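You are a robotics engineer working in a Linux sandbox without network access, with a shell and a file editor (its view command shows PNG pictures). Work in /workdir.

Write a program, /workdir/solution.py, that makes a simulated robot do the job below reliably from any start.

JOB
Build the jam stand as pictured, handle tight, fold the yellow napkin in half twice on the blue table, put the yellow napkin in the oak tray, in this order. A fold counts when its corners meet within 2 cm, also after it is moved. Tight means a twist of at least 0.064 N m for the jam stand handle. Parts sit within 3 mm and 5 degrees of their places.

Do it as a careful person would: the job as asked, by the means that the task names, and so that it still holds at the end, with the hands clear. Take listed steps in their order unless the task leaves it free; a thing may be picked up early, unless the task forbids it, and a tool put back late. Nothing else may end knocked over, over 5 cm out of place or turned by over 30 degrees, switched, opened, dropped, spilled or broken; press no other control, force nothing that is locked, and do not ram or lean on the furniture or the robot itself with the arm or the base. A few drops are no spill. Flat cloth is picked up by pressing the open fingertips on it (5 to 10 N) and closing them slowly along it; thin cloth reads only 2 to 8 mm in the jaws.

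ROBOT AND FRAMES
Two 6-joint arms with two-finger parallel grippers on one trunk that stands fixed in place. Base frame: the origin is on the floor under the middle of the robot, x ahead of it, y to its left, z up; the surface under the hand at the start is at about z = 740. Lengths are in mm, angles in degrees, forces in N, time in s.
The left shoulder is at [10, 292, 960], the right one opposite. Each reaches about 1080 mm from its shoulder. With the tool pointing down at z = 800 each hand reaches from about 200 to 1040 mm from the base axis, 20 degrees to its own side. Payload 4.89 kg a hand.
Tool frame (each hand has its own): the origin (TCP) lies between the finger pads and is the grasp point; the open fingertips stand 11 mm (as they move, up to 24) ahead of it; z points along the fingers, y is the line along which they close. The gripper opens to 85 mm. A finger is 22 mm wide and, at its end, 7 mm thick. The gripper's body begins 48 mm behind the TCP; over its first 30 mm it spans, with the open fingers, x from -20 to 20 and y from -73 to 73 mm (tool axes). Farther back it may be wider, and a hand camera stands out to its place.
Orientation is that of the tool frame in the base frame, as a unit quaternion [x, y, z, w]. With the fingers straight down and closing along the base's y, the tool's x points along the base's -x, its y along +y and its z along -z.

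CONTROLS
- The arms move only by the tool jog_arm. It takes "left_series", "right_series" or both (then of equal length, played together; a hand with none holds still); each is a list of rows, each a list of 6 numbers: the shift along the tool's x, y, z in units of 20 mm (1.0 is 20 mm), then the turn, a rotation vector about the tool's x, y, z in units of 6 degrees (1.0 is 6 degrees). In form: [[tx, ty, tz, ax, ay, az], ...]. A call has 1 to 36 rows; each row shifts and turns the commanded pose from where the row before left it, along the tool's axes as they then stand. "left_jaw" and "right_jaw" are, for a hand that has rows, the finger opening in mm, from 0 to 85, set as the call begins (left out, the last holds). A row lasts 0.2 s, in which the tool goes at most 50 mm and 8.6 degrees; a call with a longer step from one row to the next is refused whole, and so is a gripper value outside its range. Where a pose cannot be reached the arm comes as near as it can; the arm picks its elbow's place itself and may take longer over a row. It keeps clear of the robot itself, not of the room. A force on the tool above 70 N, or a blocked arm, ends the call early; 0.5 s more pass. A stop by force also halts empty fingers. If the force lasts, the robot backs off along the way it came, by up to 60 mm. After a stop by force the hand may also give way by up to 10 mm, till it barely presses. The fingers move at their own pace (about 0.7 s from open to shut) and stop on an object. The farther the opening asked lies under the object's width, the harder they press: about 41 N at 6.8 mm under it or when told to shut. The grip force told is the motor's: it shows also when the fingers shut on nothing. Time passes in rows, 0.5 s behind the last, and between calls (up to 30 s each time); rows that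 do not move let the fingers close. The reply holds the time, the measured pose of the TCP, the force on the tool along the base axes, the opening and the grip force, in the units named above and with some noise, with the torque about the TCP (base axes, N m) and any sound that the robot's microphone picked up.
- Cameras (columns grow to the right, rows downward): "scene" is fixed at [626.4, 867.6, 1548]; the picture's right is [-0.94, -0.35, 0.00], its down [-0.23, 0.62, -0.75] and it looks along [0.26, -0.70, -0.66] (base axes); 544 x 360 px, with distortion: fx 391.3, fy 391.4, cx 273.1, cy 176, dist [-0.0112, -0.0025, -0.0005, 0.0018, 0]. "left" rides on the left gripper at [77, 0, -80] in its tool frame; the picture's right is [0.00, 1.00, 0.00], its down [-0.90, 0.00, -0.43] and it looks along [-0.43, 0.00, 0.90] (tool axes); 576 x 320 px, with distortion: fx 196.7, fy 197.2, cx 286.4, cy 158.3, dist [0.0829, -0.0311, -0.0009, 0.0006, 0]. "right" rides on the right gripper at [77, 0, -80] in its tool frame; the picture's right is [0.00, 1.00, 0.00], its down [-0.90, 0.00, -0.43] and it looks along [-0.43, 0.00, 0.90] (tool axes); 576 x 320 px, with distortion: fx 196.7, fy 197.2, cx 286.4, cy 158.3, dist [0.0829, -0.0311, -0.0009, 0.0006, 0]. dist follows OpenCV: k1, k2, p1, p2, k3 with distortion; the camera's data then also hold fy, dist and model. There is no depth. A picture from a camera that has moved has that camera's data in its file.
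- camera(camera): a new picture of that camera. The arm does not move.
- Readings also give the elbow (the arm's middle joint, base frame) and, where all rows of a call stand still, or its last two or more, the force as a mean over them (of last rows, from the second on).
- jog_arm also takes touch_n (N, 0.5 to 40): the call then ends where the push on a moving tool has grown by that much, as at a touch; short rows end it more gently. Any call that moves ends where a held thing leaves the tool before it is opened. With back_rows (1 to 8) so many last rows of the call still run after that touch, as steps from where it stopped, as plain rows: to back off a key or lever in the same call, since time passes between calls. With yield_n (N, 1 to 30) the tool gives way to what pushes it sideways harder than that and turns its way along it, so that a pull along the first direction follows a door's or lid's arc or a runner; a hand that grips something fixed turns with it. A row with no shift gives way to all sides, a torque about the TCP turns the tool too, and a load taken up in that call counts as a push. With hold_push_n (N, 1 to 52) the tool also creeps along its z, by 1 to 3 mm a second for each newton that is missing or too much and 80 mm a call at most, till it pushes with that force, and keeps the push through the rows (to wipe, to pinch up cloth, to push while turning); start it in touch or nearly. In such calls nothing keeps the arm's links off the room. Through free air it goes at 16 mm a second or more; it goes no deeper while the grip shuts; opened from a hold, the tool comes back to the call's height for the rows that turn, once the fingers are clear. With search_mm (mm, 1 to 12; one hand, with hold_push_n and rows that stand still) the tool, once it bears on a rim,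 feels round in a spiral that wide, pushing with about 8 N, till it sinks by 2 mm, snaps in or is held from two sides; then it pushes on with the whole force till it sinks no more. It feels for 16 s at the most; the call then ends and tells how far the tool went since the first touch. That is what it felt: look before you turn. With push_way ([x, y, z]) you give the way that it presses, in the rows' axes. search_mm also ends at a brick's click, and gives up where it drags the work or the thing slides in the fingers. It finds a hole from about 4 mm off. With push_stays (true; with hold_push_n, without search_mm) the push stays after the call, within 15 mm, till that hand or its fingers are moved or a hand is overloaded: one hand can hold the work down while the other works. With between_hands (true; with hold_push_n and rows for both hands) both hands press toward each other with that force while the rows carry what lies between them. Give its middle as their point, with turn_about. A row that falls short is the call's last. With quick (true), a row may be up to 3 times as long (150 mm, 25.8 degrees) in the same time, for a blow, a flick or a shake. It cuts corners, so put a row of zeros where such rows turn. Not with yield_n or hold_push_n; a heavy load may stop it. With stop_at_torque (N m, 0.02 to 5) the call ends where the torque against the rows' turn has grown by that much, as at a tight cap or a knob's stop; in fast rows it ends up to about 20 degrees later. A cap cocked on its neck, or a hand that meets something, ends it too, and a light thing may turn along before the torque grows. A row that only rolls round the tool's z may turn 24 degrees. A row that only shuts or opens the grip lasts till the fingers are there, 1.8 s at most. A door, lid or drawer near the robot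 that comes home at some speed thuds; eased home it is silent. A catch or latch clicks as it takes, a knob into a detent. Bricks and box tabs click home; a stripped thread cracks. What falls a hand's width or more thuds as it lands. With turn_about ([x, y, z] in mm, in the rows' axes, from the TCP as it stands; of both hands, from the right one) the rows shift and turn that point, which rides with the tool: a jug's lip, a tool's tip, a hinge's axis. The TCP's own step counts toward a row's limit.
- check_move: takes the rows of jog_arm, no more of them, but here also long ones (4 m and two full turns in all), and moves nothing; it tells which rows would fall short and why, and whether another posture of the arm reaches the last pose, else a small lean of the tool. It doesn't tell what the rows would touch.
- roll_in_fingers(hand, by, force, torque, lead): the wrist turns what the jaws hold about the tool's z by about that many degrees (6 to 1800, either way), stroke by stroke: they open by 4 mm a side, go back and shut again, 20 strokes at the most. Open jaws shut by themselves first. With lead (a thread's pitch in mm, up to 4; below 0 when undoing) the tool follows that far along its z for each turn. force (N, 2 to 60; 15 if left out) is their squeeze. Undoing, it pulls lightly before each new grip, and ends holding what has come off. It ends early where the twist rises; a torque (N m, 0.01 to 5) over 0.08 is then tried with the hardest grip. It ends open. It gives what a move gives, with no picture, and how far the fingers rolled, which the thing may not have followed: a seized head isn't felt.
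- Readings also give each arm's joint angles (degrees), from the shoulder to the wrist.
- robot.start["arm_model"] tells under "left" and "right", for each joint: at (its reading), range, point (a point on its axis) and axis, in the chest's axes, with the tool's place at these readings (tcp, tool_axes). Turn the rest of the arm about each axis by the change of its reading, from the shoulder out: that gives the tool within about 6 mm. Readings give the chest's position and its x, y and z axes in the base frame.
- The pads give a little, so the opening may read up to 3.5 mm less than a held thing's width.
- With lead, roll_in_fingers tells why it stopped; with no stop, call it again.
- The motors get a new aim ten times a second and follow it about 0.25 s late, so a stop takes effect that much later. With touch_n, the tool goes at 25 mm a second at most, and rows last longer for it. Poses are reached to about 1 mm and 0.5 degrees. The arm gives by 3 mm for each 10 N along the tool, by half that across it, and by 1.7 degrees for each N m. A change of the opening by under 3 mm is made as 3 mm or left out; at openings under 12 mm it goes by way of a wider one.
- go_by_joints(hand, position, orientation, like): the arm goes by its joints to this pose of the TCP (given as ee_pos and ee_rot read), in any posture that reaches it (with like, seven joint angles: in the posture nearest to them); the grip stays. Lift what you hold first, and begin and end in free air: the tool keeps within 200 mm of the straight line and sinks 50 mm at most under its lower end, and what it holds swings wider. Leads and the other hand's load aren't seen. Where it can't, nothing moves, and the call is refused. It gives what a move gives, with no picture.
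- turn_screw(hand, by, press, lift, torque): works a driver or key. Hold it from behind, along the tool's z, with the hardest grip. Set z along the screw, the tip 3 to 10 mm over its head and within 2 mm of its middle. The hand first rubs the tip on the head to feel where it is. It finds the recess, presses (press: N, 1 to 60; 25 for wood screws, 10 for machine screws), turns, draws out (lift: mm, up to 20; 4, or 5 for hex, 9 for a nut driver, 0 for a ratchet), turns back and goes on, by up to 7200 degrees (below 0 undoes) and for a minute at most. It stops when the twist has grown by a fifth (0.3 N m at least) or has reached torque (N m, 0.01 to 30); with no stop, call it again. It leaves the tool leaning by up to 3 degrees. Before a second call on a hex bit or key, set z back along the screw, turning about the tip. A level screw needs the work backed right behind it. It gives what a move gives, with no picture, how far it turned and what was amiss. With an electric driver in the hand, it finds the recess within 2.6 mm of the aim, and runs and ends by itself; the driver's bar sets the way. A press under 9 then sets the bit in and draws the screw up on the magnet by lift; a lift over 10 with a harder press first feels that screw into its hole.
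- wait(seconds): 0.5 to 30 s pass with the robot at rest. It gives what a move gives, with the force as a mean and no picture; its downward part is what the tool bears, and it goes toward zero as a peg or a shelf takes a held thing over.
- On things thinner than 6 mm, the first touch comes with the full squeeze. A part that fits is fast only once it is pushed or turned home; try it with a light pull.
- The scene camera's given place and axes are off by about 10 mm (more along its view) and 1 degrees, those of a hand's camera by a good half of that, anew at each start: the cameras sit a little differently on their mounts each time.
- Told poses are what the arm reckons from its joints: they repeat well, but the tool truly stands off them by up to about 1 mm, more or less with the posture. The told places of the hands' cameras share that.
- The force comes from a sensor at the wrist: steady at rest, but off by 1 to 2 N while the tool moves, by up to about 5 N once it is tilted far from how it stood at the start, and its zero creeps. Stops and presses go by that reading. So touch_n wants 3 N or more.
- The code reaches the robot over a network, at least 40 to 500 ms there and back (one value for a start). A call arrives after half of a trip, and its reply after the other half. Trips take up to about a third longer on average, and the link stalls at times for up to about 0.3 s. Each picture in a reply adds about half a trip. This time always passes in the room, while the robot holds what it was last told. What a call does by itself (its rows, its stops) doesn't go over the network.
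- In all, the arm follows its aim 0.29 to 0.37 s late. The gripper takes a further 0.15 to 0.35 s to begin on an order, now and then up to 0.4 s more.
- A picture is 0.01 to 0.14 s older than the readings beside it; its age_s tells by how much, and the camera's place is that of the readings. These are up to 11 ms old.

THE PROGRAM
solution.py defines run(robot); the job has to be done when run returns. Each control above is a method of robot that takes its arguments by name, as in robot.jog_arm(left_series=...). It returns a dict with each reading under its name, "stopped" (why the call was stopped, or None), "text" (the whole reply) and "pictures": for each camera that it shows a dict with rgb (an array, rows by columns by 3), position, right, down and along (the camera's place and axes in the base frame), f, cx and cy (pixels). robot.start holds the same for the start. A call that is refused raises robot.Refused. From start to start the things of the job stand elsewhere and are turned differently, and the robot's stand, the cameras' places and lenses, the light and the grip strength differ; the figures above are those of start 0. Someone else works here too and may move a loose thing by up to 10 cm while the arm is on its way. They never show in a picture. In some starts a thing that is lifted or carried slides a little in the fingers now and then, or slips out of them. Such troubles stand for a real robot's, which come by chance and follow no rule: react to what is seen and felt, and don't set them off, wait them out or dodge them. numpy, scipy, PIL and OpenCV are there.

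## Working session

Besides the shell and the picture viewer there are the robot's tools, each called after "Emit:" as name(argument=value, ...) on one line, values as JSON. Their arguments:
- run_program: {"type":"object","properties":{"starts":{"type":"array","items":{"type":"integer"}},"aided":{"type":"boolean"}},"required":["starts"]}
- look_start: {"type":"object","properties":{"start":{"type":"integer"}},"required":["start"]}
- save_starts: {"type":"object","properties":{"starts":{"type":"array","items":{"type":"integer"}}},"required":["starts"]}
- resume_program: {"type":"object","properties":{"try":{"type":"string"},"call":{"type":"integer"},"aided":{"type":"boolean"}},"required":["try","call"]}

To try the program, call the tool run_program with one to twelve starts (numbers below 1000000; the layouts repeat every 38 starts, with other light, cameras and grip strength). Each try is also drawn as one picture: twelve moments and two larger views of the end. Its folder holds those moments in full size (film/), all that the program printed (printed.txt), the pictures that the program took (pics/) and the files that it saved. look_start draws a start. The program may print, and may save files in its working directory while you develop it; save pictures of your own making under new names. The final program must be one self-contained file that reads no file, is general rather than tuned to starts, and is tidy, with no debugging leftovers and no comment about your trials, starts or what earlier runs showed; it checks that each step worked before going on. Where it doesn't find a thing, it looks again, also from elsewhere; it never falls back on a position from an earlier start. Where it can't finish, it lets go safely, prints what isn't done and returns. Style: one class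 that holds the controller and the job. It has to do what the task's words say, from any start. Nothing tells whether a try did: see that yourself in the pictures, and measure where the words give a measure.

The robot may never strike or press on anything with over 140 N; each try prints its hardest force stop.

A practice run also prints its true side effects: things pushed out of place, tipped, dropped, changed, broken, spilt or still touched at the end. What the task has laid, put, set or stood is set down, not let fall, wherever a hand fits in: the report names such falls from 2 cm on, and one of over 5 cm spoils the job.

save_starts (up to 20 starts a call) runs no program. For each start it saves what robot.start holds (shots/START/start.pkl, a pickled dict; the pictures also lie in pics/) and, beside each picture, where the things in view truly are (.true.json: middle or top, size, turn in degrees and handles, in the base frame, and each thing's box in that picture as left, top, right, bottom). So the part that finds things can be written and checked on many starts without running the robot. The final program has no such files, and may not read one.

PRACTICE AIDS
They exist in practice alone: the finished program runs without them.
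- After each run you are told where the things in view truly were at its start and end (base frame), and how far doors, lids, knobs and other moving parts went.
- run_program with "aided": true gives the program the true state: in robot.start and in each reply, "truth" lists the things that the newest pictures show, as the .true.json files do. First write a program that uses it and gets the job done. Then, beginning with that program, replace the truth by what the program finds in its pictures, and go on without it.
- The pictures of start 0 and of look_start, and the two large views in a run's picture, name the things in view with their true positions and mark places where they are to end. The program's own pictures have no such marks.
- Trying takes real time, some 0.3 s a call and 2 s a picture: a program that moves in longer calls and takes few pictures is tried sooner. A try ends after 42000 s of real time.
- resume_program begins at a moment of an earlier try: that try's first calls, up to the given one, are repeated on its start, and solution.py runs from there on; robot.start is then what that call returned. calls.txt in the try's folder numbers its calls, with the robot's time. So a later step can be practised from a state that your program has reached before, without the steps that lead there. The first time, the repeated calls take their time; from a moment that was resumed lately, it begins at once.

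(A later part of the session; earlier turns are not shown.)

```bash
cd /workdir; cat src/a_head.py src/b_vision.py
```

```text
"""Builds the jam stand, folds the napkin in half twice and lays it in the tray.

Lengths are in mm, angles in degrees, forces in N. The place of a thing is [x, y, z, yaw],
with z at its foot. The pose of a hand is (position of the TCP, rotation matrix).
"""
from types import SimpleNamespace

import cv2
import numpy as np
from scipy.ndimage import gaussian_filter1d
from scipy.optimize import least_squares
from scipy.spatial.transform import Rotation, Slerp

TABLE = 740.0
UP = np.array([0.0, 0.0, 1.0])
DOWN = np.diag([-1.0, 1.0, -1.0])
CAMERA = np.array([77.0, 0.0, -80.0])
HANDS = ('left', 'right')
SIDE = {'left': 1, 'right': -1}


def spin(axis, angle):
    return Rotation.from_rotvec(unit(axis) * angle, degrees=True).as_matrix()


def rx(angle):
    return spin((1, 0, 0), angle)


def ry(angle):
    return spin((0, 1, 0), angle)


def rz(angle):
    return spin((0, 0, 1), angle)


def unit(vector):
    return np.asarray(vector, float) / np.linalg.norm(vector, axis=-1, keepdims=True)


def apart(a, b):
    """Level distance between two points or places."""
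    return np.hypot(a[0] - b[0], a[1] - b[1])


def wrap(angle, period):
    return (angle + period / 2) % period - period / 2


def shifted(place, offset):
    """The place that lies at an offset in the axes of another one."""
    return np.r_[place[:3] + rz(place[3]) @ offset, place[3]]


def solid(*levels, straight=(0, 0)):
    """Corners of a convex body from (height, radius) levels, round or with straight sides."""
    return np.array([rz(90 * quarter + angle)[:, 0] * radius + (x * straight[0] / 2, y * straight[1] / 2, height)
                     for height, radius in levels
                     for quarter, (x, y) in enumerate(((1, 1), (-1, 1), (-1, -1), (1, -1)))
                     for angle in range(0, 91, 10)])


def shape(bodies, colour, level, period=0, bright=None):
    """A thing to look for: its convex bodies, its colour, the height of its widest part, its
    symmetry in yaw and, if its outline is better seen on a bright face, the bodies of that face."""
    return SimpleNamespace(bodies=bodies, colour=colour, level=level, period=period, bright=bright)


def laid(bodies, slope, height):
    """A long thing lying along x with its middle at the origin and its foot toward -x."""
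    return [(body - LONG / 2 * UP) @ ry(90 - slope).T + height * UP for body in bodies]


# Parts of the stand. The base is long in y, the spoon block in x.
BASE_TOP, RECESS_FLOOR, HOLE_FLOOR, STUD, THREAD = 22, 13, 6, 9, 3
RECESS_AT, HOLE_AT, BLOCK_HOLE_AT = 53, 32, 26
POT_HEIGHT, LID_PLUG, LONG = 60, 6, 116
POTS = {'marmalade': 1, 'raspberry': -1}
HANDLE = [solid((0, 8), (11, 8), (18, 5)), solid((18, 5), (93, 5)), solid((93, 5), (99, 14), (112, 14), (116, 9))]
SPOON = [solid((0, 4.5), (3, 6), (62, 6), (84, 4.5)),
         solid(*[(99 - 17 * np.cos(a), 12 * np.sin(a)) for a in np.linspace(0, np.pi, 9)]) * (0.35, 1, 1)]
POT = [solid((0, 28), (POT_HEIGHT, 28))]
JAM = [solid((44, 24))]
LID = [solid((LID_PLUG, 28), (9, 28)), solid((0, 9), (27, 9), (29, 6))]
RESTING = {'handle': (3.4, 11.3), 'spoon': (0, 6)}
SHAPES = {
    'base': shape([solid((2, 45), (4, 47), (19, 47), (BASE_TOP, 45), straight=(0, 92))], 'walnut', 22, 180),
    'block': shape([solid((0, 1), (22, 1), straight=(98, 38))], 'ash', 22, 180),
    'marmalade': shape(POT, 'marmalade', 44, bright=JAM),
    'raspberry': shape(POT, 'raspberry', 44, bright=JAM),
    'lid': shape(LID, 'beech', 9, bright=LID),
    'handle': shape(HANDLE, 'steel', 112),
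    'spoon': shape(SPOON, 'beech', 99, 180, bright=SPOON),
    'lying handle': shape(laid(HANDLE, *RESTING['handle']), 'steel', 11, 360),
    'lying spoon': shape(laid(SPOON, *RESTING['spoon']), 'beech', 6, 360),
    'tray': shape([solid((0, 18), (35, 22), straight=(216, 216))], 'oak', 35, 90),
}

# How standing parts are taken: height of the grip, opening before it, width in the jaws.
GRIPS = {'marmalade': (57, 72, 56), 'raspberry': (57, 72, 56), 'lid': (39, 35, 17.6), 'spoon': (106, 40, 23.7)}
# Tries round a seat that a part has missed.
POKES = [(0, 0)] + [(r * np.cos(a), r * np.sin(a)) for r, count in ((1.4, 6), (2.8, 10))
                    for a in np.linspace(0, 2 * np.pi, count, endpoint=False)]
# The napkin is gripped this far inside its hem; its corners hang this far over the table's edge.
INSET, OVERHANG = 15, 14


class Job:
    """The controller of both arms and the job that they do."""

    class Hitch(Exception):
        """A step did not go as it should."""

    def __init__(self, robot):
        self.robot = robot
        self.reply = robot.start
        self.aim = {hand: self.pose(hand) for hand in HANDS}
        self.idle_force = {hand: self.force(hand) for hand in HANDS}
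        self.mounting = {hand: np.zeros(6) for hand in HANDS}
        self.blue = {}
        self.due = {'base': 1, 'block': 1, 'lying handle': 1, 'marmalade': 1, 'raspberry': 1, 'lid': 2, 'lying spoon': 0}
        self.loose = {name: [] for name in self.due}
        self.riders = {'base': [], 'block': [('spoon', (side * BLOCK_HOLE_AT, 0, HOLE_FLOOR)) for side in (-1, 1)]}
        self.held = None
        self.napkin = None
        self.table_edge = None

    # ---- Seeing ----

    def look(self, hand):
        return self.make_view(hand, self.robot.camera(camera=hand)['pictures'][hand])

    def make_view(self, hand, picture):
        """A picture with its camera, the pixels not hidden by the fingers and its colour classes."""
        view = SimpleNamespace(
            rgb=picture['rgb'].astype(np.float32), lens=picture['dist'],
            focal=np.array([picture['f'], picture['fy']]), centre=np.array([picture['cx'], picture['cy']]),
            told=(np.array(picture['position']), np.array([picture[k] for k in ('right', 'down', 'along')]).T))
        self.mount(view, self.mounting[hand])
        p, R = self.pose(hand)
        half, tip = self.width(hand) / 2, self.tip(self.width(hand))
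        links = ([(14, half - 3, tip + 4), (14, half + 12, tip + 4), (16, half - 4, tip - 45), (16, half + 22, tip - 45)],
                 [(18, half - 4, tip - 38), (18, half + 26, tip - 30), (22, 0, -52), (22, half + 42, -42)])
        view.free = ~self.cover(view, [p + np.array([(e * x, s * y, z) for x, y, z in link for e in (1, -1)]) @ R.T
                                       for link in links for s in (1, -1)])
        self.classify(hand, view)
        return view

    def classify(self, hand, view):
        """Sorts the pixels by their colour against that of the blue table."""
        logs = np.log(cv2.GaussianBlur(view.rgb, (0, 0), 0.7) + 8)
        tones = np.dstack([logs[..., 0] - logs[..., 2], logs[..., 0] - logs[..., 1], logs.mean(2)])
        if hand not in self.blue:
            found, seen = self.sample(view, tones, self.grid(view.eye, 450, TABLE, 8))
            found = found[seen & (found[..., 0] > -0.7)]
            self.blue[hand] = np.median(found[found[:, 0] < np.percentile(found[:, 0], 8) + 0.12], 0)
        blue = self.blue[hand]
        warm, red, light = np.moveaxis(tones - blue, 2, 0)
        r, b = (view.rgb[..., 0] + 8) * np.float32(np.exp(-blue[0])), view.rgb[..., 2] + 8
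        view.tint, view.glow = np.tanh(np.log(r / b) / 0.6), (r - b) / np.float32(np.exp(blue[2]))
        view.colours = {name: mask.astype(np.float32) for name, mask in {
            'table': abs(warm) < 0.25,
            'steel': (warm > 0.1) & (warm < 0.36) & (light > -0.6),
            'walnut': (warm > 0.4) & (warm < 1) & (red > 0.52 * warm) & (red < 0.8 * warm) & (light < -0.1),
            'marmalade': ((warm > 1.2) & (red > 0.55) & (red < 0.62 * warm)
                          | (warm > 0.5) & (red > 0.55 * warm) & (red < 0.8 * warm) & (light > 0.05)),
            'raspberry': (warm > 0.3) & (red > 0.82 * warm),
            'beech': (warm > 0.62) & (warm < 1.02) & (abs(red - 0.46 * warm) < 0.045),
            'ash': (warm > 0.42) & (warm < 0.95) & (abs(red - 0.47 * warm) < 0.045),
            'oak': (warm > 0.88) & (warm < 1.3) & (abs(red - 0.435 * warm) < 0.055),
            'yellow': (warm > 1.3) & (red < 0.55),
            'cloth': (warm > 0.33) & (red < 0.16 + 0.2 * warm) & (light > -0.6)}.items()}

    @staticmethod
    def mount(view, error):
        """Places the camera of a view, given the shift and turn by which it is off its told place."""
        view.eye = view.told[0] + view.told[1] @ error[:3]
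        view.axes = view.told[1] @ Rotation.from_rotvec(error[3:], degrees=True).as_matrix()

    @staticmethod
    def project(view, points):
        """Pixels of points in the base frame; far outside the picture where they can't be in it."""
        local = (points - view.eye) @ view.axes
        x, y = np.moveaxis(local[..., :2] / np.maximum(local[..., 2:], 1), -1, 0)
        k1, k2, p1, p2, k3 = view.lens
        r = np.minimum(x * x + y * y, 2.8)
        gain = 1 + r * (k1 + r * (k2 + r * k3))
        bent = np.stack([x * gain + 2 * p1 * x * y + p2 * (r + 2 * x * x),
                         y * gain + 2 * p2 * x * y + p1 * (r + 2 * y * y)], -1)
        return np.clip(bent * view.focal + view.centre, -9999, 9999).astype(np.float32)

    def cover(self, view, bodies):
        """The pixels that convex bodies cover."""
        mask = np.zeros(view.rgb.shape[:2], np.uint8)
        for body in bodies:
            cv2.fillConvexPoly(mask, cv2.convexHull(np.int32(self.project(view, body) * 8)), 1, shift=3)
        return mask > 0

    def sample(self, view, image, points, free=None):
        """Values of an image at a table of points, and which of these are in sight."""
        pixels = self.project(view, points)
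        free = view.free if free is None else free
        return (cv2.remap(image, pixels, None, cv2.INTER_LINEAR, borderMode=cv2.BORDER_REPLICATE),
                cv2.remap(np.uint8(free), pixels, None, cv2.INTER_NEAREST) > 0)

    @staticmethod
    def grid(centre, half, z, step):
        steps = np.arange(-half, half + step / 2, step)
        x, y = np.meshgrid(centre[0] + steps, centre[1] + steps, indexing='ij')
        return np.dstack([x, y, np.full_like(x, z)])

    @staticmethod
    def placed(bodies, place):
        return [body @ rz(place[3]).T + place[:3] for body in bodies]

    def outline(self, view, bodies):
        """Points all round the silhouettes of convex bodies, with their outward normals."""
        points, normals = [], []
        for body in bodies:
            local = (body - view.eye) @ view.axes
            flat = np.float32(local[:, :2] / local[:, 2:] * view.focal)
            hull = cv2.convexHull(flat, returnPoints=False)[:, 0]
            hull = np.r_[hull, hull[0]]
            run = np.r_[0, np.cumsum(np.linalg.norm(np.diff(flat[hull], axis=0), axis=1))]
            stops = np.arange(1, run[-1], max(2, run[-1] / 200))
            before, at, after = (np.transpose([np.interp(stops + d, run, c) for c in body[hull].T]) for d in (-1, 0, 1))
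            normal = unit(np.cross(after - before, at - view.eye))
            points.append(at)
            normals.append(normal * np.sign(((at - body.mean(0)) * normal).sum(1))[:, None])
        return np.vstack(points), np.vstack(normals)

    def fit(self, view, name, guess, hidden=(), play=(20, 20, 0, 20), reach=7):
        """Moves a shape onto the edges in a view.

        hidden: bodies that may stand in front of it. play: how far each number of the guess may be off.
        Returns the place, the share of the outline that is in sight, and the share of that on an edge.
        """
        kind, place, grow = SHAPES[name], np.array(guess, float), 0.0
        free = view.free & (cv2.dilate(np.uint8(self.cover(view, hidden)), np.ones((5, 5), np.uint8)) == 0)
        image = view.glow if kind.bright else view.tint
        stiff = 4 / np.maximum(np.r_[np.multiply(play, (1, 1, 1, kind.period > 0)), 1], 1e-3) ** 2
        for span in (reach, reach / 2 + 1, 3, 2.5):
            bodies = self.placed(kind.bright or kind.bodies, place)
            if ((np.vstack(bodies) - view.eye) @ view.axes[:, 2]).min() < 20:
                return place, 0.0, 0.0
            points, normals = self.outline(view, bodies)
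            pixel = np.linalg.norm(points - view.eye, axis=1).mean() / view.focal[0]
            margin, count = 10, int(4 * span / pixel) + 1
            offsets = np.arange(-count - margin, count + margin + 1) * pixel / 4 + grow
            values, seen = self.sample(view, image, points[:, None] + offsets[:, None] * normals[:, None], free)
            outer = self.sample(view, image, (points + 2 * pixel * normals)[None], ~self.cover(view, bodies))[1][0]
            inner = ~outer & self.sample(view, image, points[None], np.ones_like(free))[1][0]
            seen = seen.all(1) & outer
            sight = seen.sum() / max((~inner).sum(), 1)
            if seen.sum() < 12:
                return place, 0.0, 0.0
            fall = -gaussian_filter1d(values[seen], 3, axis=1, order=1)[:, margin:-margin]
            best, sharp = fall.argmax(1), fall.max(1)
            real = (best > 0) & (best < 2 * count) & (sharp > max(0.25 * np.median(sharp), 0.006))
            if real.sum() < 10:
                return place, sight, 0.0
            off, normals, arms = offsets[margin + best[real]], normals[seen][real], points[seen][real] - place[:3]
            rates = np.c_[normals, np.radians(np.cross(arms, normals)[:, 2]), np.ones(len(off))]
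            weights = np.ones(len(off))
            for k in range(8):
                change = np.linalg.solve(rates.T * weights @ rates + np.diag(stiff),
                                         rates.T * weights @ off - stiff * np.r_[place - guess, 0])
                miss = off - rates @ change
                weights = 1 / (1 + (miss / max(0.4 * pixel, span / 2 ** k)) ** 2)
            place, grow = place + change[:4], np.clip(change[4], -2, 2)
        return place, sight, (abs(miss + change[4] - grow) < max(0.8, 0.8 * pixel)).sum() / seen.sum()

    def candidates(self, view, name, centre, reach, z=TABLE):
        """Rough places, with scores, where a patch of a thing's colour has its form."""
        kind = SHAPES[name]
        bodies = kind.bright or kind.bodies
        size = np.linalg.norm(np.vstack(bodies)[:, :2], axis=1).max()
        step = max(2.0, size / 40)
        half = int((size + 12) / step) + 1
        points = self.grid(centre, reach + size, z + kind.level, step)
        own, seen = self.sample(view, view.colours[kind.colour], points)
        seen = np.float32(seen)
        rim = cv2.getStructuringElement(cv2.MORPH_ELLIPSE, (2 * int(max(10 / step, 3)) + 1,) * 2)
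        yaws, scores = np.arange(0, max(kind.period, 1), 6), []

        def share(kernel):
            total, count = (cv2.filter2D(image, -1, kernel / kernel.sum(), borderType=cv2.BORDER_CONSTANT)
                            for image in (own * seen, seen))
            return total / np.maximum(count, 0.7)

        for yaw in yaws:
            inside = np.zeros((2 * half + 1,) * 2, np.uint8)
            for body in self.placed(bodies, np.array([0, 0, 0, yaw])):
                cv2.fillConvexPoly(inside, cv2.convexHull(np.int32((body[:, 1::-1] / step + half) * 8)), 1, shift=3)
            scores.append(share(inside) - share(cv2.dilate(inside, rim) - inside))
        score, turn, found = np.max(scores, 0), yaws[np.argmax(scores, 0)], []
        score[abs(points[..., :2] - centre[:2]).max(2) > reach] = 0
        while score.max() > 0.3 and len(found) < 4:
            at = np.unravel_index(score.argmax(), score.shape)
            found.append((np.r_[points[at], turn[at]] - [0, 0, kind.level, 0], score[at]))
            score[np.linalg.norm(points - points[at], axis=2) < min(1.5 * size, 60)] = 0
        return found

    def from_above(self, views, colour, points):
        """For points on a level, the share of the views that see a colour there, and how many see them."""
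        votes, count = np.zeros((2,) + points.shape[:2])
        for view in views:
            values, seen = self.sample(view, view.colours[colour], points)
            seen &= np.linalg.norm(points - view.eye, axis=2) < 2.2 * (view.eye[2] - points[..., 2])
            votes += values * seen
            count += seen
        return votes / np.maximum(count, 1), count

    def cloth(self, views, centre, z=TABLE + 2):
        """The napkin as it lies: the points that it covers, the rectangle round them, and whether it is all in sight."""
        points = self.grid(centre, 420, z, 1.5)
        share, count = self.from_above(views, 'cloth', points)
        mask = np.uint8((share > 0.5) & (points[..., 0] > (self.table_edge or 0)))
        mask = cv2.morphologyEx(mask, cv2.MORPH_CLOSE, np.ones((3, 3), np.uint8))
        labels = cv2.connectedComponents(cv2.morphologyEx(mask, cv2.MORPH_OPEN, np.ones((5, 5), np.uint8)))[1]
        yellow = np.bincount(labels.ravel(), (self.from_above(views, 'yellow', points)[0] * (labels > 0)).ravel())
        if yellow.max() < 300:
            return None
        mask = labels == yellow.argmax()
        border = (cv2.dilate(np.uint8(mask), np.ones((5, 5), np.uint8)) > 0) & ~mask
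        covered = points[mask][:, :2]
        yaw = wrap(cv2.minAreaRect(np.float32(covered))[2], 90)
        low, high = np.percentile(covered @ rz(yaw)[:2, :2], [0.5, 99.5], axis=0)
        return SimpleNamespace(points=covered, centre=rz(yaw) @ np.r_[(low + high) / 2, z], yaw=yaw,
                               size=(high - low) / 0.99, whole=(count[border] > 0).mean() > 0.97)

    def sightings(self, views, centre, z, search):
        """Directions, in each camera's axes, toward patches of the napkin's check that three views or more show."""
        points, half, tops, rows = self.grid(centre, 220, z, 1.0), 20, [], []
        for view in views:
            top, seen = self.sample(view, np.log((view.rgb[..., 2] + 20) / (view.rgb[..., 0] + 20)), points)
            rays = points - view.eye
            seen &= (rays @ view.axes[:, 2]) * np.linalg.norm(rays, axis=2) / -rays[..., 2] < 520
            tops.append((cv2.GaussianBlur(top, (0, 0), 1.5), seen))
        for i, j in np.mgrid[33:408:24, 33:408:24].reshape(2, -1).T:
            wide = np.s_[i - half - search:i + half + search + 1, j - half - search:j + half + search + 1]
            showing = [k for k, (_, seen) in enumerate(tops) if seen[wide].all()]
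            if len(showing) < 3:
                continue
            patch, row = tops[showing[0]][0][i - half:i + half + 1, j - half:j + half + 1], np.zeros((len(views), 3))
            if patch.std() < 0.08:
                continue
            for k in showing:
                score = cv2.matchTemplate(tops[k][0][wide], patch, cv2.TM_CCOEFF_NORMED)
                a, b = np.unravel_index(score.argmax(), score.shape)
                if score[a, b] > 0.8 and min(a, b) > 0 and max(a, b) < 2 * search:
                    fine = [(c[0] - c[2]) / (2 * (c[0] - 2 * c[1] + c[2])) for c in (score[a - 1:a + 2, b], score[a, b - 1:b + 2])]
                    row[k] = unit((points[i, j] + np.r_[np.add((a, b), fine) - search, 0] - views[k].eye) @ views[k].axes)
            if row.any(1).sum() >= 3:
                rows.append(row)
        return np.array(rows)

    def solve_mounting(self, views, centre):
        """The camera's error at which the sightings of all views meet, or None if they don't."""
        def misses(error):
            for view in views:
                self.mount(view, error)
            eyes = np.array([view.eye for view in views])
            rays = np.einsum('kab,nkb->nka', np.array([view.axes for view in views]), sightings)
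            across = (np.eye(3) - rays[..., None] * rays[..., None, :]) * used[..., None, None]
            meet = np.linalg.solve(across.sum(1), np.einsum('nkab,kb->na', across, eyes)[..., None])[..., 0]
            return np.einsum('nkab,nkb->nka', across, meet[:, None] - eyes)[used], np.median(meet[:, 2])

        error, z = np.zeros(6), TABLE + 1
        for view in views:
            self.mount(view, error)
        for search in (13, 5, 3):
            sightings = self.sightings(views, centre, z, search)
            if len(sightings) < 15:
                return None
            used = sightings.any(2)
            error = least_squares(lambda e: np.r_[misses(e)[0].ravel(), e / [6, 6, 6, 0.6, 0.6, 0.6]],
                                  error, loss='soft_l1', f_scale=0.5).x
            miss, z = misses(error)
        return error if np.median(np.linalg.norm(miss, axis=1)) < 0.4 and abs(z - TABLE) < 5 else None
```

```bash
cd /workdir; cat src/c_move.py src/d_find.py
```

```text
    # ---- Moving ----

    def pose(self, hand):
        return np.array(self.reply[hand + '_ee_pos']), Rotation.from_quat(self.reply[hand + '_ee_rot']).as_matrix()

    def width(self, hand):
        return self.reply[hand + '_width']

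    def force(self, hand):
        return np.array(self.reply[hand + '_force'])

    @staticmethod
    def tip(opening):
        """How far the fingertips stand ahead of the TCP."""
        return np.interp(opening, [0, 20, 40, 60, 85], [24.5, 24, 22.5, 19, 11])

    def by_tips(self, point, R, opening=0):
        """The pose that puts the middle between the fingertips at a point."""
        return np.asarray(point, float) - self.tip(opening) * R[:, 2], R

    def send(self, control, hands, **arguments):
        """Calls a control and notes the poses from which the next rows start."""
        try:
            self.reply = control(**arguments)
        except self.robot.Refused as refusal:
            raise self.Hitch(str(refusal))
        pressing = self.reply['stopped'] or 'touch_n' in arguments or 'hold_push_n' in arguments
        for hand in hands:
            p, R = self.pose(hand)
            if not pressing:
                self.idle_force[hand] = self.force(hand)
            self.aim[hand] = p - R @ ((self.force(hand) - self.idle_force[hand]) @ R * [0.15, 0.15, 0.3]), R

    def jog(self, rows, jaw, **options):
        """Plays rows. Tells whether a touch that was asked for ended them; any other stop is a hitch."""
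        for hand in rows:
            if jaw is not None:
                options[hand + '_jaw'] = jaw
        for first in range(0, max(map(len, rows.values())), 36):
            series = {hand + '_series': rows[hand][first:first + 36] for hand in rows}
            self.send(self.robot.jog_arm, rows, **series, **options)
            stop = self.reply['stopped']
            if stop and 'touch_n' in options and 'changed by as much' in stop:
                return True
            if stop:
                raise self.Hitch(stop)
        return False

    def move(self, ways, jaw=None, step=40.0, **options):
        """Moves hands together along straight lines through their lists of poses."""
        rows, now = {hand: [] for hand in ways}, dict(self.aim)
        for poses in zip(*ways.values()):
            legs = {}
            for hand, (p, R) in zip(ways, poses):
                start, S = now[hand]
                now[hand] = np.asarray(p, float), S if R is None else R
                legs[hand] = S, now[hand][0] - start, Rotation.from_matrix(S.T @ now[hand][1]).as_rotvec(degrees=True)
            count = int(max(max(np.linalg.norm(shift) / step, np.linalg.norm(turn) / 8) for _, shift, turn in legs.values())) + 1
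            for hand, (S, shift, turn) in legs.items():
                for k in range(count):
                    R = S @ Rotation.from_rotvec(turn * k / count, degrees=True).as_matrix()
                    rows[hand].append((np.r_[shift @ R / 20, turn / 6] / count).tolist())
        if self.jog({hand: rows[hand] + [[0.0] * 6] for hand in ways}, jaw, **options):
            return True
        for hand in ways:
            p, R = self.pose(hand)
            if np.linalg.norm(p - now[hand][0]) > 10 or Rotation.from_matrix(R.T @ now[hand][1]).magnitude() > 0.1:
                raise self.Hitch(f'the {hand} hand did not get to its aim')
        return False

    def go(self, hand, p, R=None, **options):
        return self.move({hand: [(p, R)]}, **options)

    def stay(self, hands, jaw=None, rows=3, **options):
        self.jog({hand: [[0.0] * 6] * rows for hand in hands}, jaw, **options)

    def reaches(self, hand, p, R, bend=15):
        """Whether an arm can take a pose with its elbow still bent."""
        model, joints = self.robot.start['arm_model'][hand], [0, 1, 3, 4, 5, 6]
        chest = np.array(self.robot.start['chest axes']).T
        p, R = (p - np.array(self.robot.start['chest position'])) @ chest, chest.T @ R
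        home = np.array(model['at'])[joints]
        angles = home.copy()
        for _ in range(60):
            turn, shift, points, axes = np.eye(3), np.zeros(3), [], []
            for k, angle in zip(joints, angles - home):
                point, joint = np.array(model['point'][k]), spin(model['axis'][k], angle)
                points.append(turn @ point + shift)
                axes.append(turn @ unit(model['axis'][k]))
                turn, shift = turn @ joint, shift + turn @ (point - joint @ point)
            tcp, tool = turn @ model['tcp'] + shift, turn @ np.array(model['tool_axes']).T
            error = np.r_[(p - tcp) / 200, Rotation.from_matrix(R @ tool.T).as_rotvec()]
            if abs(error).max() < 2e-3:
                return angles[2] > bend
            rates = np.vstack([np.cross(axes, tcp - points).T / 200, np.transpose(axes)])
            change = rates.T @ np.linalg.solve(rates @ rates.T + 1e-3 * np.eye(6), error)
            angles += np.degrees(change * min(1, 0.4 / abs(change).max()))
            angles[2] = max(angles[2], 2)
        return False

    def room(self, poses, opening, but=None):
        """The least gap between the hand, with what it holds, and the things on the table."""
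        half = opening / 2
        balls = [(0, side * y, z, radius) for side in (1, -1) for y, z, radius in
                 ((half + 2, self.tip(opening) - 9, 10), (half + 9, -8, 12), (half + 12, -30, 15), (half / 2 + 32, -55, 20))]
        balls = np.array(balls + [(0, 0, -68, 20), (0, 0, -115, 40), (0, 0, -190, 45), (80, 0, -95, 30)])
        if self.held:
            corners = np.vstack(self.held_bodies(np.zeros(3), np.eye(3)))[::3]
            balls = np.vstack([balls, np.c_[corners, np.zeros(len(corners))]])
        posts = [(0, 0, 0, 0)]
        for name, place in self.things():
            if but is None or apart(place, but) > 8:
                for body in SHAPES[name].bodies:
                    low, high = body.min(0), body.max(0)
                    radius = (high - low)[:2].min() / 2
                    posts += [np.r_[shifted(place, np.r_[at, high[2]])[:3], radius]
                              for at in np.linspace(low[:2] + radius, high[:2] - radius, 5)]
        posts = np.array(posts)
        gaps = np.array([p + balls[:, :3] @ R.T for p, R in poses])[:, :, None] - posts[:, :3]
        aside = np.maximum(np.linalg.norm(gaps[..., :2], axis=3) - posts[:, 3], 0)
        return (np.hypot(aside, np.maximum(gaps[..., 2], 0)) - balls[:, 3, None]).min()

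    def raised(self, p, R, z):
        """A position of the right hand lifted to a height, and drawn in if that is beyond its reach."""
        if p[2] >= z:
            return p
        for back in range(0, 120, 12):
            if self.reaches('right', np.array([p[0] - back, p[1], z]), R, 10):
                break
        return np.array([p[0] - back, p[1], z])

    def travel(self, p, R, jaw=None):
        """Takes the right hand up, across and down to a pose, as high as it takes to pass everything."""
        start, S = self.aim['right']
        yaws = [np.degrees(np.arctan2(-Q[0, 1], Q[1, 1])) for Q in (S, R)]
        turns = [S, rz(np.mean(yaws)) @ DOWN, R] if abs(yaws[0] - yaws[1]) > 140 else [S, R]
        blend, shares = Slerp(np.linspace(0, 1, len(turns)), Rotation.from_matrix(turns)), np.linspace(0, 1, 25)
        for z in np.arange(min(start[2], p[2], 1000), 1020, 12):
            ends = [self.raised(q, Q, z) for q, Q in ((start, S), (p, R))]
            if self.room(zip(np.linspace(*ends, 25), blend(shares).as_matrix()), max(self.width('right'), jaw or 0)) > 16:
                break
        self.move({'right': list(zip(np.linspace(*ends, len(turns)), turns)) + [(p, R)]}, jaw, 30 if self.held else 40)

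    def overlook(self, hand, point, distance):
        """A pose whose camera has a point in the middle of the part of its picture that the fingers leave free."""
        for lean in range(-8, 40, 4):
            R = ry(-lean) @ DOWN
            p = np.asarray(point[:3], float) - R @ (CAMERA + distance * ry(-8)[:, 2])
            if self.reaches(hand, p, R, 25):
                break
        return p, R

    def park(self, hand):
        return [(np.array([580, SIDE[hand] * 330, 1040]), DOWN)]

    # ---- Knowing where things are ----

    def calibrate(self, hand):
        """Finds how a hand's camera truly sits, from six views of the napkin's check."""
        side, other = SIDE[hand], HANDS[hand == 'left']
        self.move({other: self.park(other), hand: [((740, side * 60, 1000), DOWN)]}, jaw=85)
        for _ in range(3):
            views = [self.look(hand)]
            napkin = self.cloth(views, (830, 0))
            if napkin is None:
                self.go(hand, self.aim[hand][0] + (0, side * 150, 0))
                continue
            for offset, yaw, pitch in (((-115, 30, 120), 0, -25), ((-45, 70, 130), 75, -10), ((-85, 90, 180), 75, 15),
                                       ((-105, 50, 120), 0, 15), ((-75, 10, 140), -75, 25)):
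                self.go(hand, napkin.centre + np.multiply(offset, (1, side, 1)), rz(-side * yaw) @ ry(pitch) @ DOWN)
                views.append(self.look(hand))
            self.go(hand, napkin.centre + (-95, side * 60, 260), DOWN)
            error = self.solve_mounting(views, napkin.centre)
            if error is not None:
                self.mounting[hand] = error
                return views
        raise self.Hitch(f'the {hand} camera could not be calibrated on the napkin')

    def things(self):
        """Names and places of all parts that are known to stand or lie on the table."""
        return [thing for name, places in self.loose.items() for place in places
                for thing in [(name, place)] + self.riding(name, place)]

    def riding(self, name, place):
        return [(rider, shifted(place, offset)) for rider, offset in self.riders.get(name, ())]

    def held_bodies(self, p, R):
        return [p + (self.held.foot + body @ self.held.axes.T) @ R.T for body in SHAPES[self.held.name].bodies]

    def refine(self, view, name, guess, **options):
        """Fits a thing in a view, minding whatever may stand in front of it."""
        level = guess[2] + SHAPES[name].level
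        others = [(other, place) for other, places in self.loose.items() if other != name for place in places]
        others += [rider for other, place in others + [(name, guess)] for rider in self.riding(other, place)]
        hidden = [body for other, place in others if other != name or apart(place, guess) > 12
                  for body in self.placed(SHAPES[other].bodies, place) if body[:, 2].max() > level + 8]
        if self.held:
            hidden += self.held_bodies(*self.pose('right'))
        fits = [self.fit(view, name, guess + (0, 0, 0, turn), hidden, **options) for turn in (0, 180)[:1 + name.startswith('lying')]]
        place, sight, match = max(fits, key=lambda found: found[2])
        place[3] = wrap(place[3], SHAPES[name].period or 360)
        return place, sight, match

    def search(self, view, name, centre, reach):
        """Places of the things of a kind that a view shows clearly, the clearest first."""
        found = []
        for guess, score in self.candidates(view, name, np.asarray(centre), reach):
            place, sight, match = self.refine(view, name, guess)
            loaded = name == 'base' and self.riders['base']
            if sight > 0.5 and match > 0.6 and score * match > (0.25 if loaded else 0.45):
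                found.append((score * match, place))
        return [place for _, place in sorted(found, key=lambda pair: -pair[0])]

    def survey(self):
        """Looks over the parts, from one place after another, until each is found where it now is."""
        for x, y in ((780, -340), (900, -430), (720, -480), (900, -220), (680, -200), (780, -60)):
            self.travel(*self.overlook('right', (x, y, TABLE), 360), jaw=85)
            view = self.look('right')
            for name, places in self.loose.items():
                fits = [(old,) + self.refine(view, name, old) for old in places]
                places[:] = [old if sight < 0.5 else new for old, new, sight, match in fits if sight < 0.5 or match > 0.55]
            for name, places in self.loose.items():
                if len(places) < self.due[name]:
                    for place in self.search(view, name, (x + 40, y), 290):
                        if len(places) < self.due[name] and all(other != name or apart(place, at) > 35 for other, at in self.things()):
                            places.append(place)
            missing = [name for name, places in self.loose.items() if len(places) < self.due[name]]
            if not missing:
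                return view
        raise self.Hitch('not found: ' + ', '.join(missing))

    def confirm(self, name, index=0):
        """Takes a close look at a loose thing just before acting on it."""
        place, sight, match = self.refine(self.look('right'), name, self.loose[name][index])
        if sight < 0.15 or match < 0.5:
            raise self.Hitch(f'the {name} is no longer where it was')
        self.loose[name][index] = place
        return place
```

```bash
cd /workdir; cat src/e_stand.py
```

```text
    # ---- Taking and setting parts ----

    def grip(self, name, foot, axes, width, source):
        """Shuts the right hand on a part and notes how the part sits in it."""
        self.stay(['right'], jaw=max(width - 11, 0))
        if abs(self.width('right') - width) > 3:
            raise self.Hitch(f'the {name} is not in the jaws')
        p, R = self.pose('right')
        self.held = SimpleNamespace(name=name, foot=(foot - p) @ R * (1, 0, 1), axes=R.T @ axes,
                                    width=width, source=source, taken=(p, R))
        if source in self.loose:
            self.loose[source] = [place for place in self.loose[source] if apart(place, p) > 35]

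    def take_standing(self, name, yaws, source=None, offset=(0, 0, 0)):
        """Takes a standing part from above, with whichever of the yaws leaves the hand most room."""
        source = source or name
        height, opening, width = GRIPS[name]
        index = int(np.argmin([place[0] for place in self.loose[source]]))
        place = shifted(self.loose[source][index], offset)
        grip = place[:3] + height * UP

        def merit(choice):
            rank, (yaw, lean) = choice
            return min(self.room([(grip, rz(yaw) @ ry(-lean) @ DOWN)], opening, but=place), 14) - rank / 10

        for lean in range(0, 40, 3):
            choices = [(yaw, lean) for yaw in yaws
                       if self.reaches('right', np.r_[grip[:2], max(960, grip[2] + 150)], rz(yaw) @ ry(-lean) @ DOWN, 8)]
            if choices:
                break
        else:
            raise self.Hitch(f'the {name} is out of reach')
        yaw, lean = max(enumerate(choices), key=merit)[1]
        self.travel(grip + 60 * UP, rz(yaw) @ ry(-lean) @ DOWN, jaw=opening)
        place = shifted(self.confirm(source, index), offset)
        if SHAPES[name].period:
            yaw = place[3]
        grip, R = place[:3] + (height + lean / 6) * UP, rz(yaw) @ ry(-lean) @ DOWN
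        if self.move({'right': [(grip + 52 * UP, R), (grip, R)]}, step=5, touch_n=6):
            raise self.Hitch(f'the fingers met something on the way to the {name}')
        self.grip(name, place[:3], rz(yaw), width, source)

    def lying_grip(self, name, place, pitch):
        """How to take a lying part by its shaft, with the hand rolled round it no more than its reach demands.

        pitch: the angle from the part's foot to the fingers; stood upright, the hand then leans by as much.
        """
        slope, height = RESTING[name]
        along = rz(place[3]) @ ry(-slope)[:, 0]
        point = place[:3] + height * UP + 12 * along
        for roll in sorted(range(-44, 45, 2), key=abs):
            down = spin(along, roll) @ unit(along * along[2] - UP)
            R = np.c_[down, np.cross(along, down), along] @ ry(-pitch) @ DOWN
            if all(self.reaches('right', point - back * R[:, 2], R, 12) for back in (15, 95)):
                return SimpleNamespace(point=point, R=R, along=along, roll=abs(roll))
        return SimpleNamespace(roll=90)

    def take_lying(self, name, width, pitch):
        source = 'lying ' + name
        plan = self.lying_grip(name, self.loose[source][0], pitch)
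        if plan.roll < 45:
            self.travel(plan.point - 95 * plan.R[:, 2], plan.R, jaw=60)
            plan = self.lying_grip(name, self.confirm(source), pitch)
        if plan.roll > 45:
            raise self.Hitch(f'the {name} is out of reach')
        point, R = plan.point, plan.R
        self.move({'right': [(point - 85 * R[:, 2], R), (point - 45 * R[:, 2], R)]}, jaw=width + 11, step=15)
        self.go('right', point - 8 * R[:, 2], R, step=2.5, touch_n=4)
        if plan.roll > 14:
            self.stay(['right'], jaw=width + 4)
            self.go('right', point - 8 * R[:, 2], R, step=2, touch_n=3)
        p, R = self.pose('right')
        x, z = np.linalg.solve(np.array([UP, plan.along]) @ R[:, ::2], [point[2] - p[2], (point - p) @ plan.along])
        if z > self.tip(width) + 2:
            raise self.Hitch(f'the fingers did not get round the {name}')
        axes = R @ (ry(-pitch) @ DOWN).T
        self.grip(name, p + R @ (x, 0, z) - (LONG / 2 + 12) * axes[:, 2], axes, width, source)
        self.go('right', p - 70 * R[:, 2], R, step=15)

    def fetch(self, name, width):
        """Lays a part that lies far out nearer by, across the arm."""
        source = 'lying ' + name
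        place = self.loose[source][0]
        self.take_lying(name, width, min(range(72, 120, 9), key=lambda pitch: self.lying_grip(name, place, pitch).roll + pitch / 5))
        start, S = self.held.taken
        turn = wrap(-90 - place[3], 360)
        spots = [(min(self.room([(p, R)], width + 14), 25) - apart(p, start - (90, 0, 0)) / 20 + 10 * share, p, R)
                 for share in (0, 0.5, 1) for R in [rz(share * turn) @ S]
                 for p in start + np.mgrid[-160:-20:15, -100:101:25, 0:1].reshape(3, -1).T]
        p, R = next(((p, R) for _, p, R in sorted(spots, key=lambda spot: -spot[0])
                     if self.reaches('right', p + 60 * UP, R)), self.held.taken)
        self.travel(p + 40 * UP, R)
        self.touch_down(p, R, 10, 6)
        self.release()
        self.survey()

    def check_held(self):
        if abs(self.width('right') - self.held.width) > 3.5:
            raise self.Hitch(f'the {self.held.name} has slipped out')

    def holding_at(self, place, yaw):
        """The pose of the right hand that stands the held part upright at a place."""
        R = rz(yaw) @ self.held.axes.T
        return place[:3] - R @ self.held.foot, R

    def bring(self, offset, yaw, height):
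        """Carries the held part to above its seat, looks at the base again and gives the pose that seats it."""
        self.check_held()
        for _ in range(2):
            base = self.loose['base'][0]
            p, R = self.holding_at(shifted(base, offset), base[3] + yaw)
            self.travel(p + height * UP, R)
            self.check_held()
            try:
                base = self.confirm('base')
                return self.holding_at(shifted(base, offset), base[3] + yaw)
            except self.Hitch:
                self.find_base_again()
        raise self.Hitch('the base does not stay in its place')

    def find_base_again(self):
        """Looks for the base from higher up, with the held part out of the way."""
        old = self.loose['base'][0]
        p, R = self.aim['right']
        self.move({'right': [(np.r_[p[:2], 1000], R)]})
        for shift in ((110, 0), (110, -100), (110, 100), (190, 0)):
            self.travel(np.r_[old[:2] + shift, 1020], DOWN)
            found = self.search(self.look('right'), 'base', old, 150)
            if found:
                self.loose['base'] = found[:1]
                return
        raise self.Hitch('the base is not found')

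    def touch_down(self, p, R, above, below):
        """Lowers the right hand past a pose until it bears on something. Tells how far above the pose that is."""
        start = self.aim['right'][0]
        self.move({'right': [(np.r_[start[:2], max(start[2], p[2] + above)], None), (p + above * UP, R)]}, step=12)
        self.go('right', p - below * UP, R, step=2, touch_n=5)
        self.check_held()
        return self.pose('right')[0][2] - p[2]

    def seat(self, p, R, depth):
        """Lowers the held part into a seat of some depth, feeling round for it if it lands on the rim."""
        above, heights = depth + 8, []
        for poke in POKES:
            heights.append(self.touch_down(p + np.r_[poke, 0], R, above, 8))
            if heights[-1] < max(0.45 * depth, max(heights) - 0.55 * depth):
                return
            if heights[-1] > min(heights) + 0.55 * depth:
                self.touch_down(p + np.r_[POKES[int(np.argmin(heights))], 0], R, heights[-1] + 3, 8)
                return
            above = heights[-1] + 3
        raise self.Hitch(f'the {self.held.name} does not go into its seat')

    def release(self):
        """Opens the right hand and draws it back from the part."""
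        held, self.held = self.held, None
        self.stay(['right'], jaw=held.width + 14)
        p, R = self.aim['right']
        self.go('right', p - 60 * (R[:, 2] if R[2, 2] > -0.5 else -UP), step=20)

    def recover(self):
        """Puts back what the right hand still holds, and takes both hands up and away."""
        p, R = self.aim['right']
        self.go('right', p + 25 * UP, step=15)
        if self.held and abs(self.width('right') - self.held.width) < 3.5:
            p, R = self.held.taken
            self.travel(p + 40 * UP - 20 * R[:, 2] * (R[2, 2] > -0.98), R)
            self.touch_down(p, R, 22, 6)
            self.release()
        self.held = None
        self.stay(['right'], jaw=min(self.width('right') + 12, 85))
        p, R = self.aim['left']
        self.move({'left': [(np.r_[p[:2], max(p[2], 900)], R)] + self.park('left')})
        p, R = self.aim['right']
        self.move({'right': [(p - 40 * R[:, 2], R), (np.r_[min(p[0], 880), p[1], 1000], R)]})
        self.loose = {name: [] for name in self.due}

    def persist(self, step, *arguments):
        """Does one step of the stand; after a hitch, clears up, looks again and repeats it."""
        for tries_left in (3, 2, 1, 0):
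            try:
                return step(*arguments)
            except self.Hitch:
                self.recover()
                if not tries_left:
                    raise

    def fitted(self, name, offset, source):
        self.due[source] -= 1
        self.riders['base'].append((name, offset))

    # ---- The jam stand ----

    def stand_handle(self):
        """Stands the handle on the start of the stud's thread."""
        self.survey()
        if self.lying_grip('handle', self.loose['lying handle'][0], 72).roll > 26:
            self.fetch('handle', 9.7)
        self.take_lying('handle', 9.7, 72)
        p, R = self.bring((0, 0, BASE_TOP + THREAD), 5 - self.loose['base'][0][3], 32)
        error = self.touch_down(p + (0, 14, -THREAD), R, 14, 12)
        self.seat(p + error * UP, R, STUD - THREAD)
        self.release()
        self.fitted('handle', (0, 0, BASE_TOP), 'lying handle')

    def tighten_handle(self):
        """Screws the handle down by its knob while the left hand holds the base."""
        base = self.loose['base'][0]
        self.travel(base[:3] + 215 * UP, rz(30) @ DOWN, jaw=85)
        base = self.confirm('base')
        R = rz(-55) @ ry(-40) @ DOWN @ rz(-90)
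        spot = shifted(base, (0, 50, RECESS_FLOOR))[:3]
        self.move({'left': [((600, 60, 980), rz(20) @ DOWN), self.by_tips(spot + 90 * UP - 50 * R[:, 2], R),
                            self.by_tips(spot + 22 * UP, R)]}, jaw=0)
        self.go('left', *self.by_tips(spot - 5 * UP, R), step=3, touch_n=4)
        self.stay(['left'], hold_push_n=12, push_stays=True, push_way=(-UP @ R).tolist())
        self.go('right', base[:3] + (BASE_TOP + LONG - 5) * UP, jaw=45, step=20)
        self.stay(['right'], jaw=25)
        if self.width('right') < 26:
            raise self.Hitch('the handle is not standing on its stud')
        for _ in range(2):
            self.send(self.robot.roll_in_fingers, ['right'], hand='right', by=1440, force=15, torque=0.1, lead=1.0)
            if self.reply['stopped']:
                break
        if 'rose to the torque' not in (self.reply['stopped'] or ''):
            raise self.Hitch('the handle does not get tight')
        self.go('right', self.aim['right'][0] + 60 * UP, jaw=50, step=20)
        p = self.aim['left'][0]
        self.move({'left': [(p + 40 * UP, R), (p + 90 * UP - 50 * R[:, 2], R), ((600, 60, 980), rz(20) @ DOWN)] + self.park('left')})

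    def fit_round(self, name, side, level, depth):
        """Sets a pot into its recess or a lid onto its pot."""
        self.survey()
        self.take_standing(name, [-side * yaw for yaw in (45, 60, 30, 75, 15, 90, 0, -15, -30, -45, -60, -75, -90)])
        offset = (0, side * RECESS_AT, level)
        self.seat(*self.bring(offset, -side * 90, depth + 22), depth)
        self.release()
        self.fitted(name, offset, name)
        self.inspect(name, offset)

    def fit_spoon(self, side):
        """Moves a spoon from the block into a hole of the base."""
        self.survey()
        rider = self.riders['block'][0]
        self.take_standing('spoon', [self.loose['block'][0][3]], 'block', rider[1])
        self.riders['block'].remove(rider)
        offset, depth = (side * HOLE_AT, 0, HOLE_FLOOR), BASE_TOP - HOLE_FLOOR
        self.seat(*self.bring(offset, 0, depth + 22), depth)
        self.release()
        self.riders['base'].append(('spoon', offset))
        self.inspect('spoon', offset)

    def inspect(self, name, offset):
        """Checks by sight that a part sits in its place on the base."""
        view = self.look('right')
        base = self.refine(view, 'base', self.loose['base'][0], play=(2, 2, 0, 1))[0]
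        due = shifted(base, offset)
        place, sight, match = self.refine(view, name, due, play=(10, 10, 10, 0))
        return place - due, sight, match

    def build_stand(self):
        self.calibrate('right')
        self.persist(self.stand_handle)
        self.persist(self.tighten_handle)
        for name, side in POTS.items():
            self.persist(self.fit_round, name, side, RECESS_FLOOR, BASE_TOP - RECESS_FLOOR)
        for side in POTS.values():
            self.persist(self.fit_round, 'lid', side, RECESS_FLOOR + POT_HEIGHT - LID_PLUG, LID_PLUG)
        for side in (1, -1):
            self.persist(self.fit_spoon, side)
        self.survey()
```

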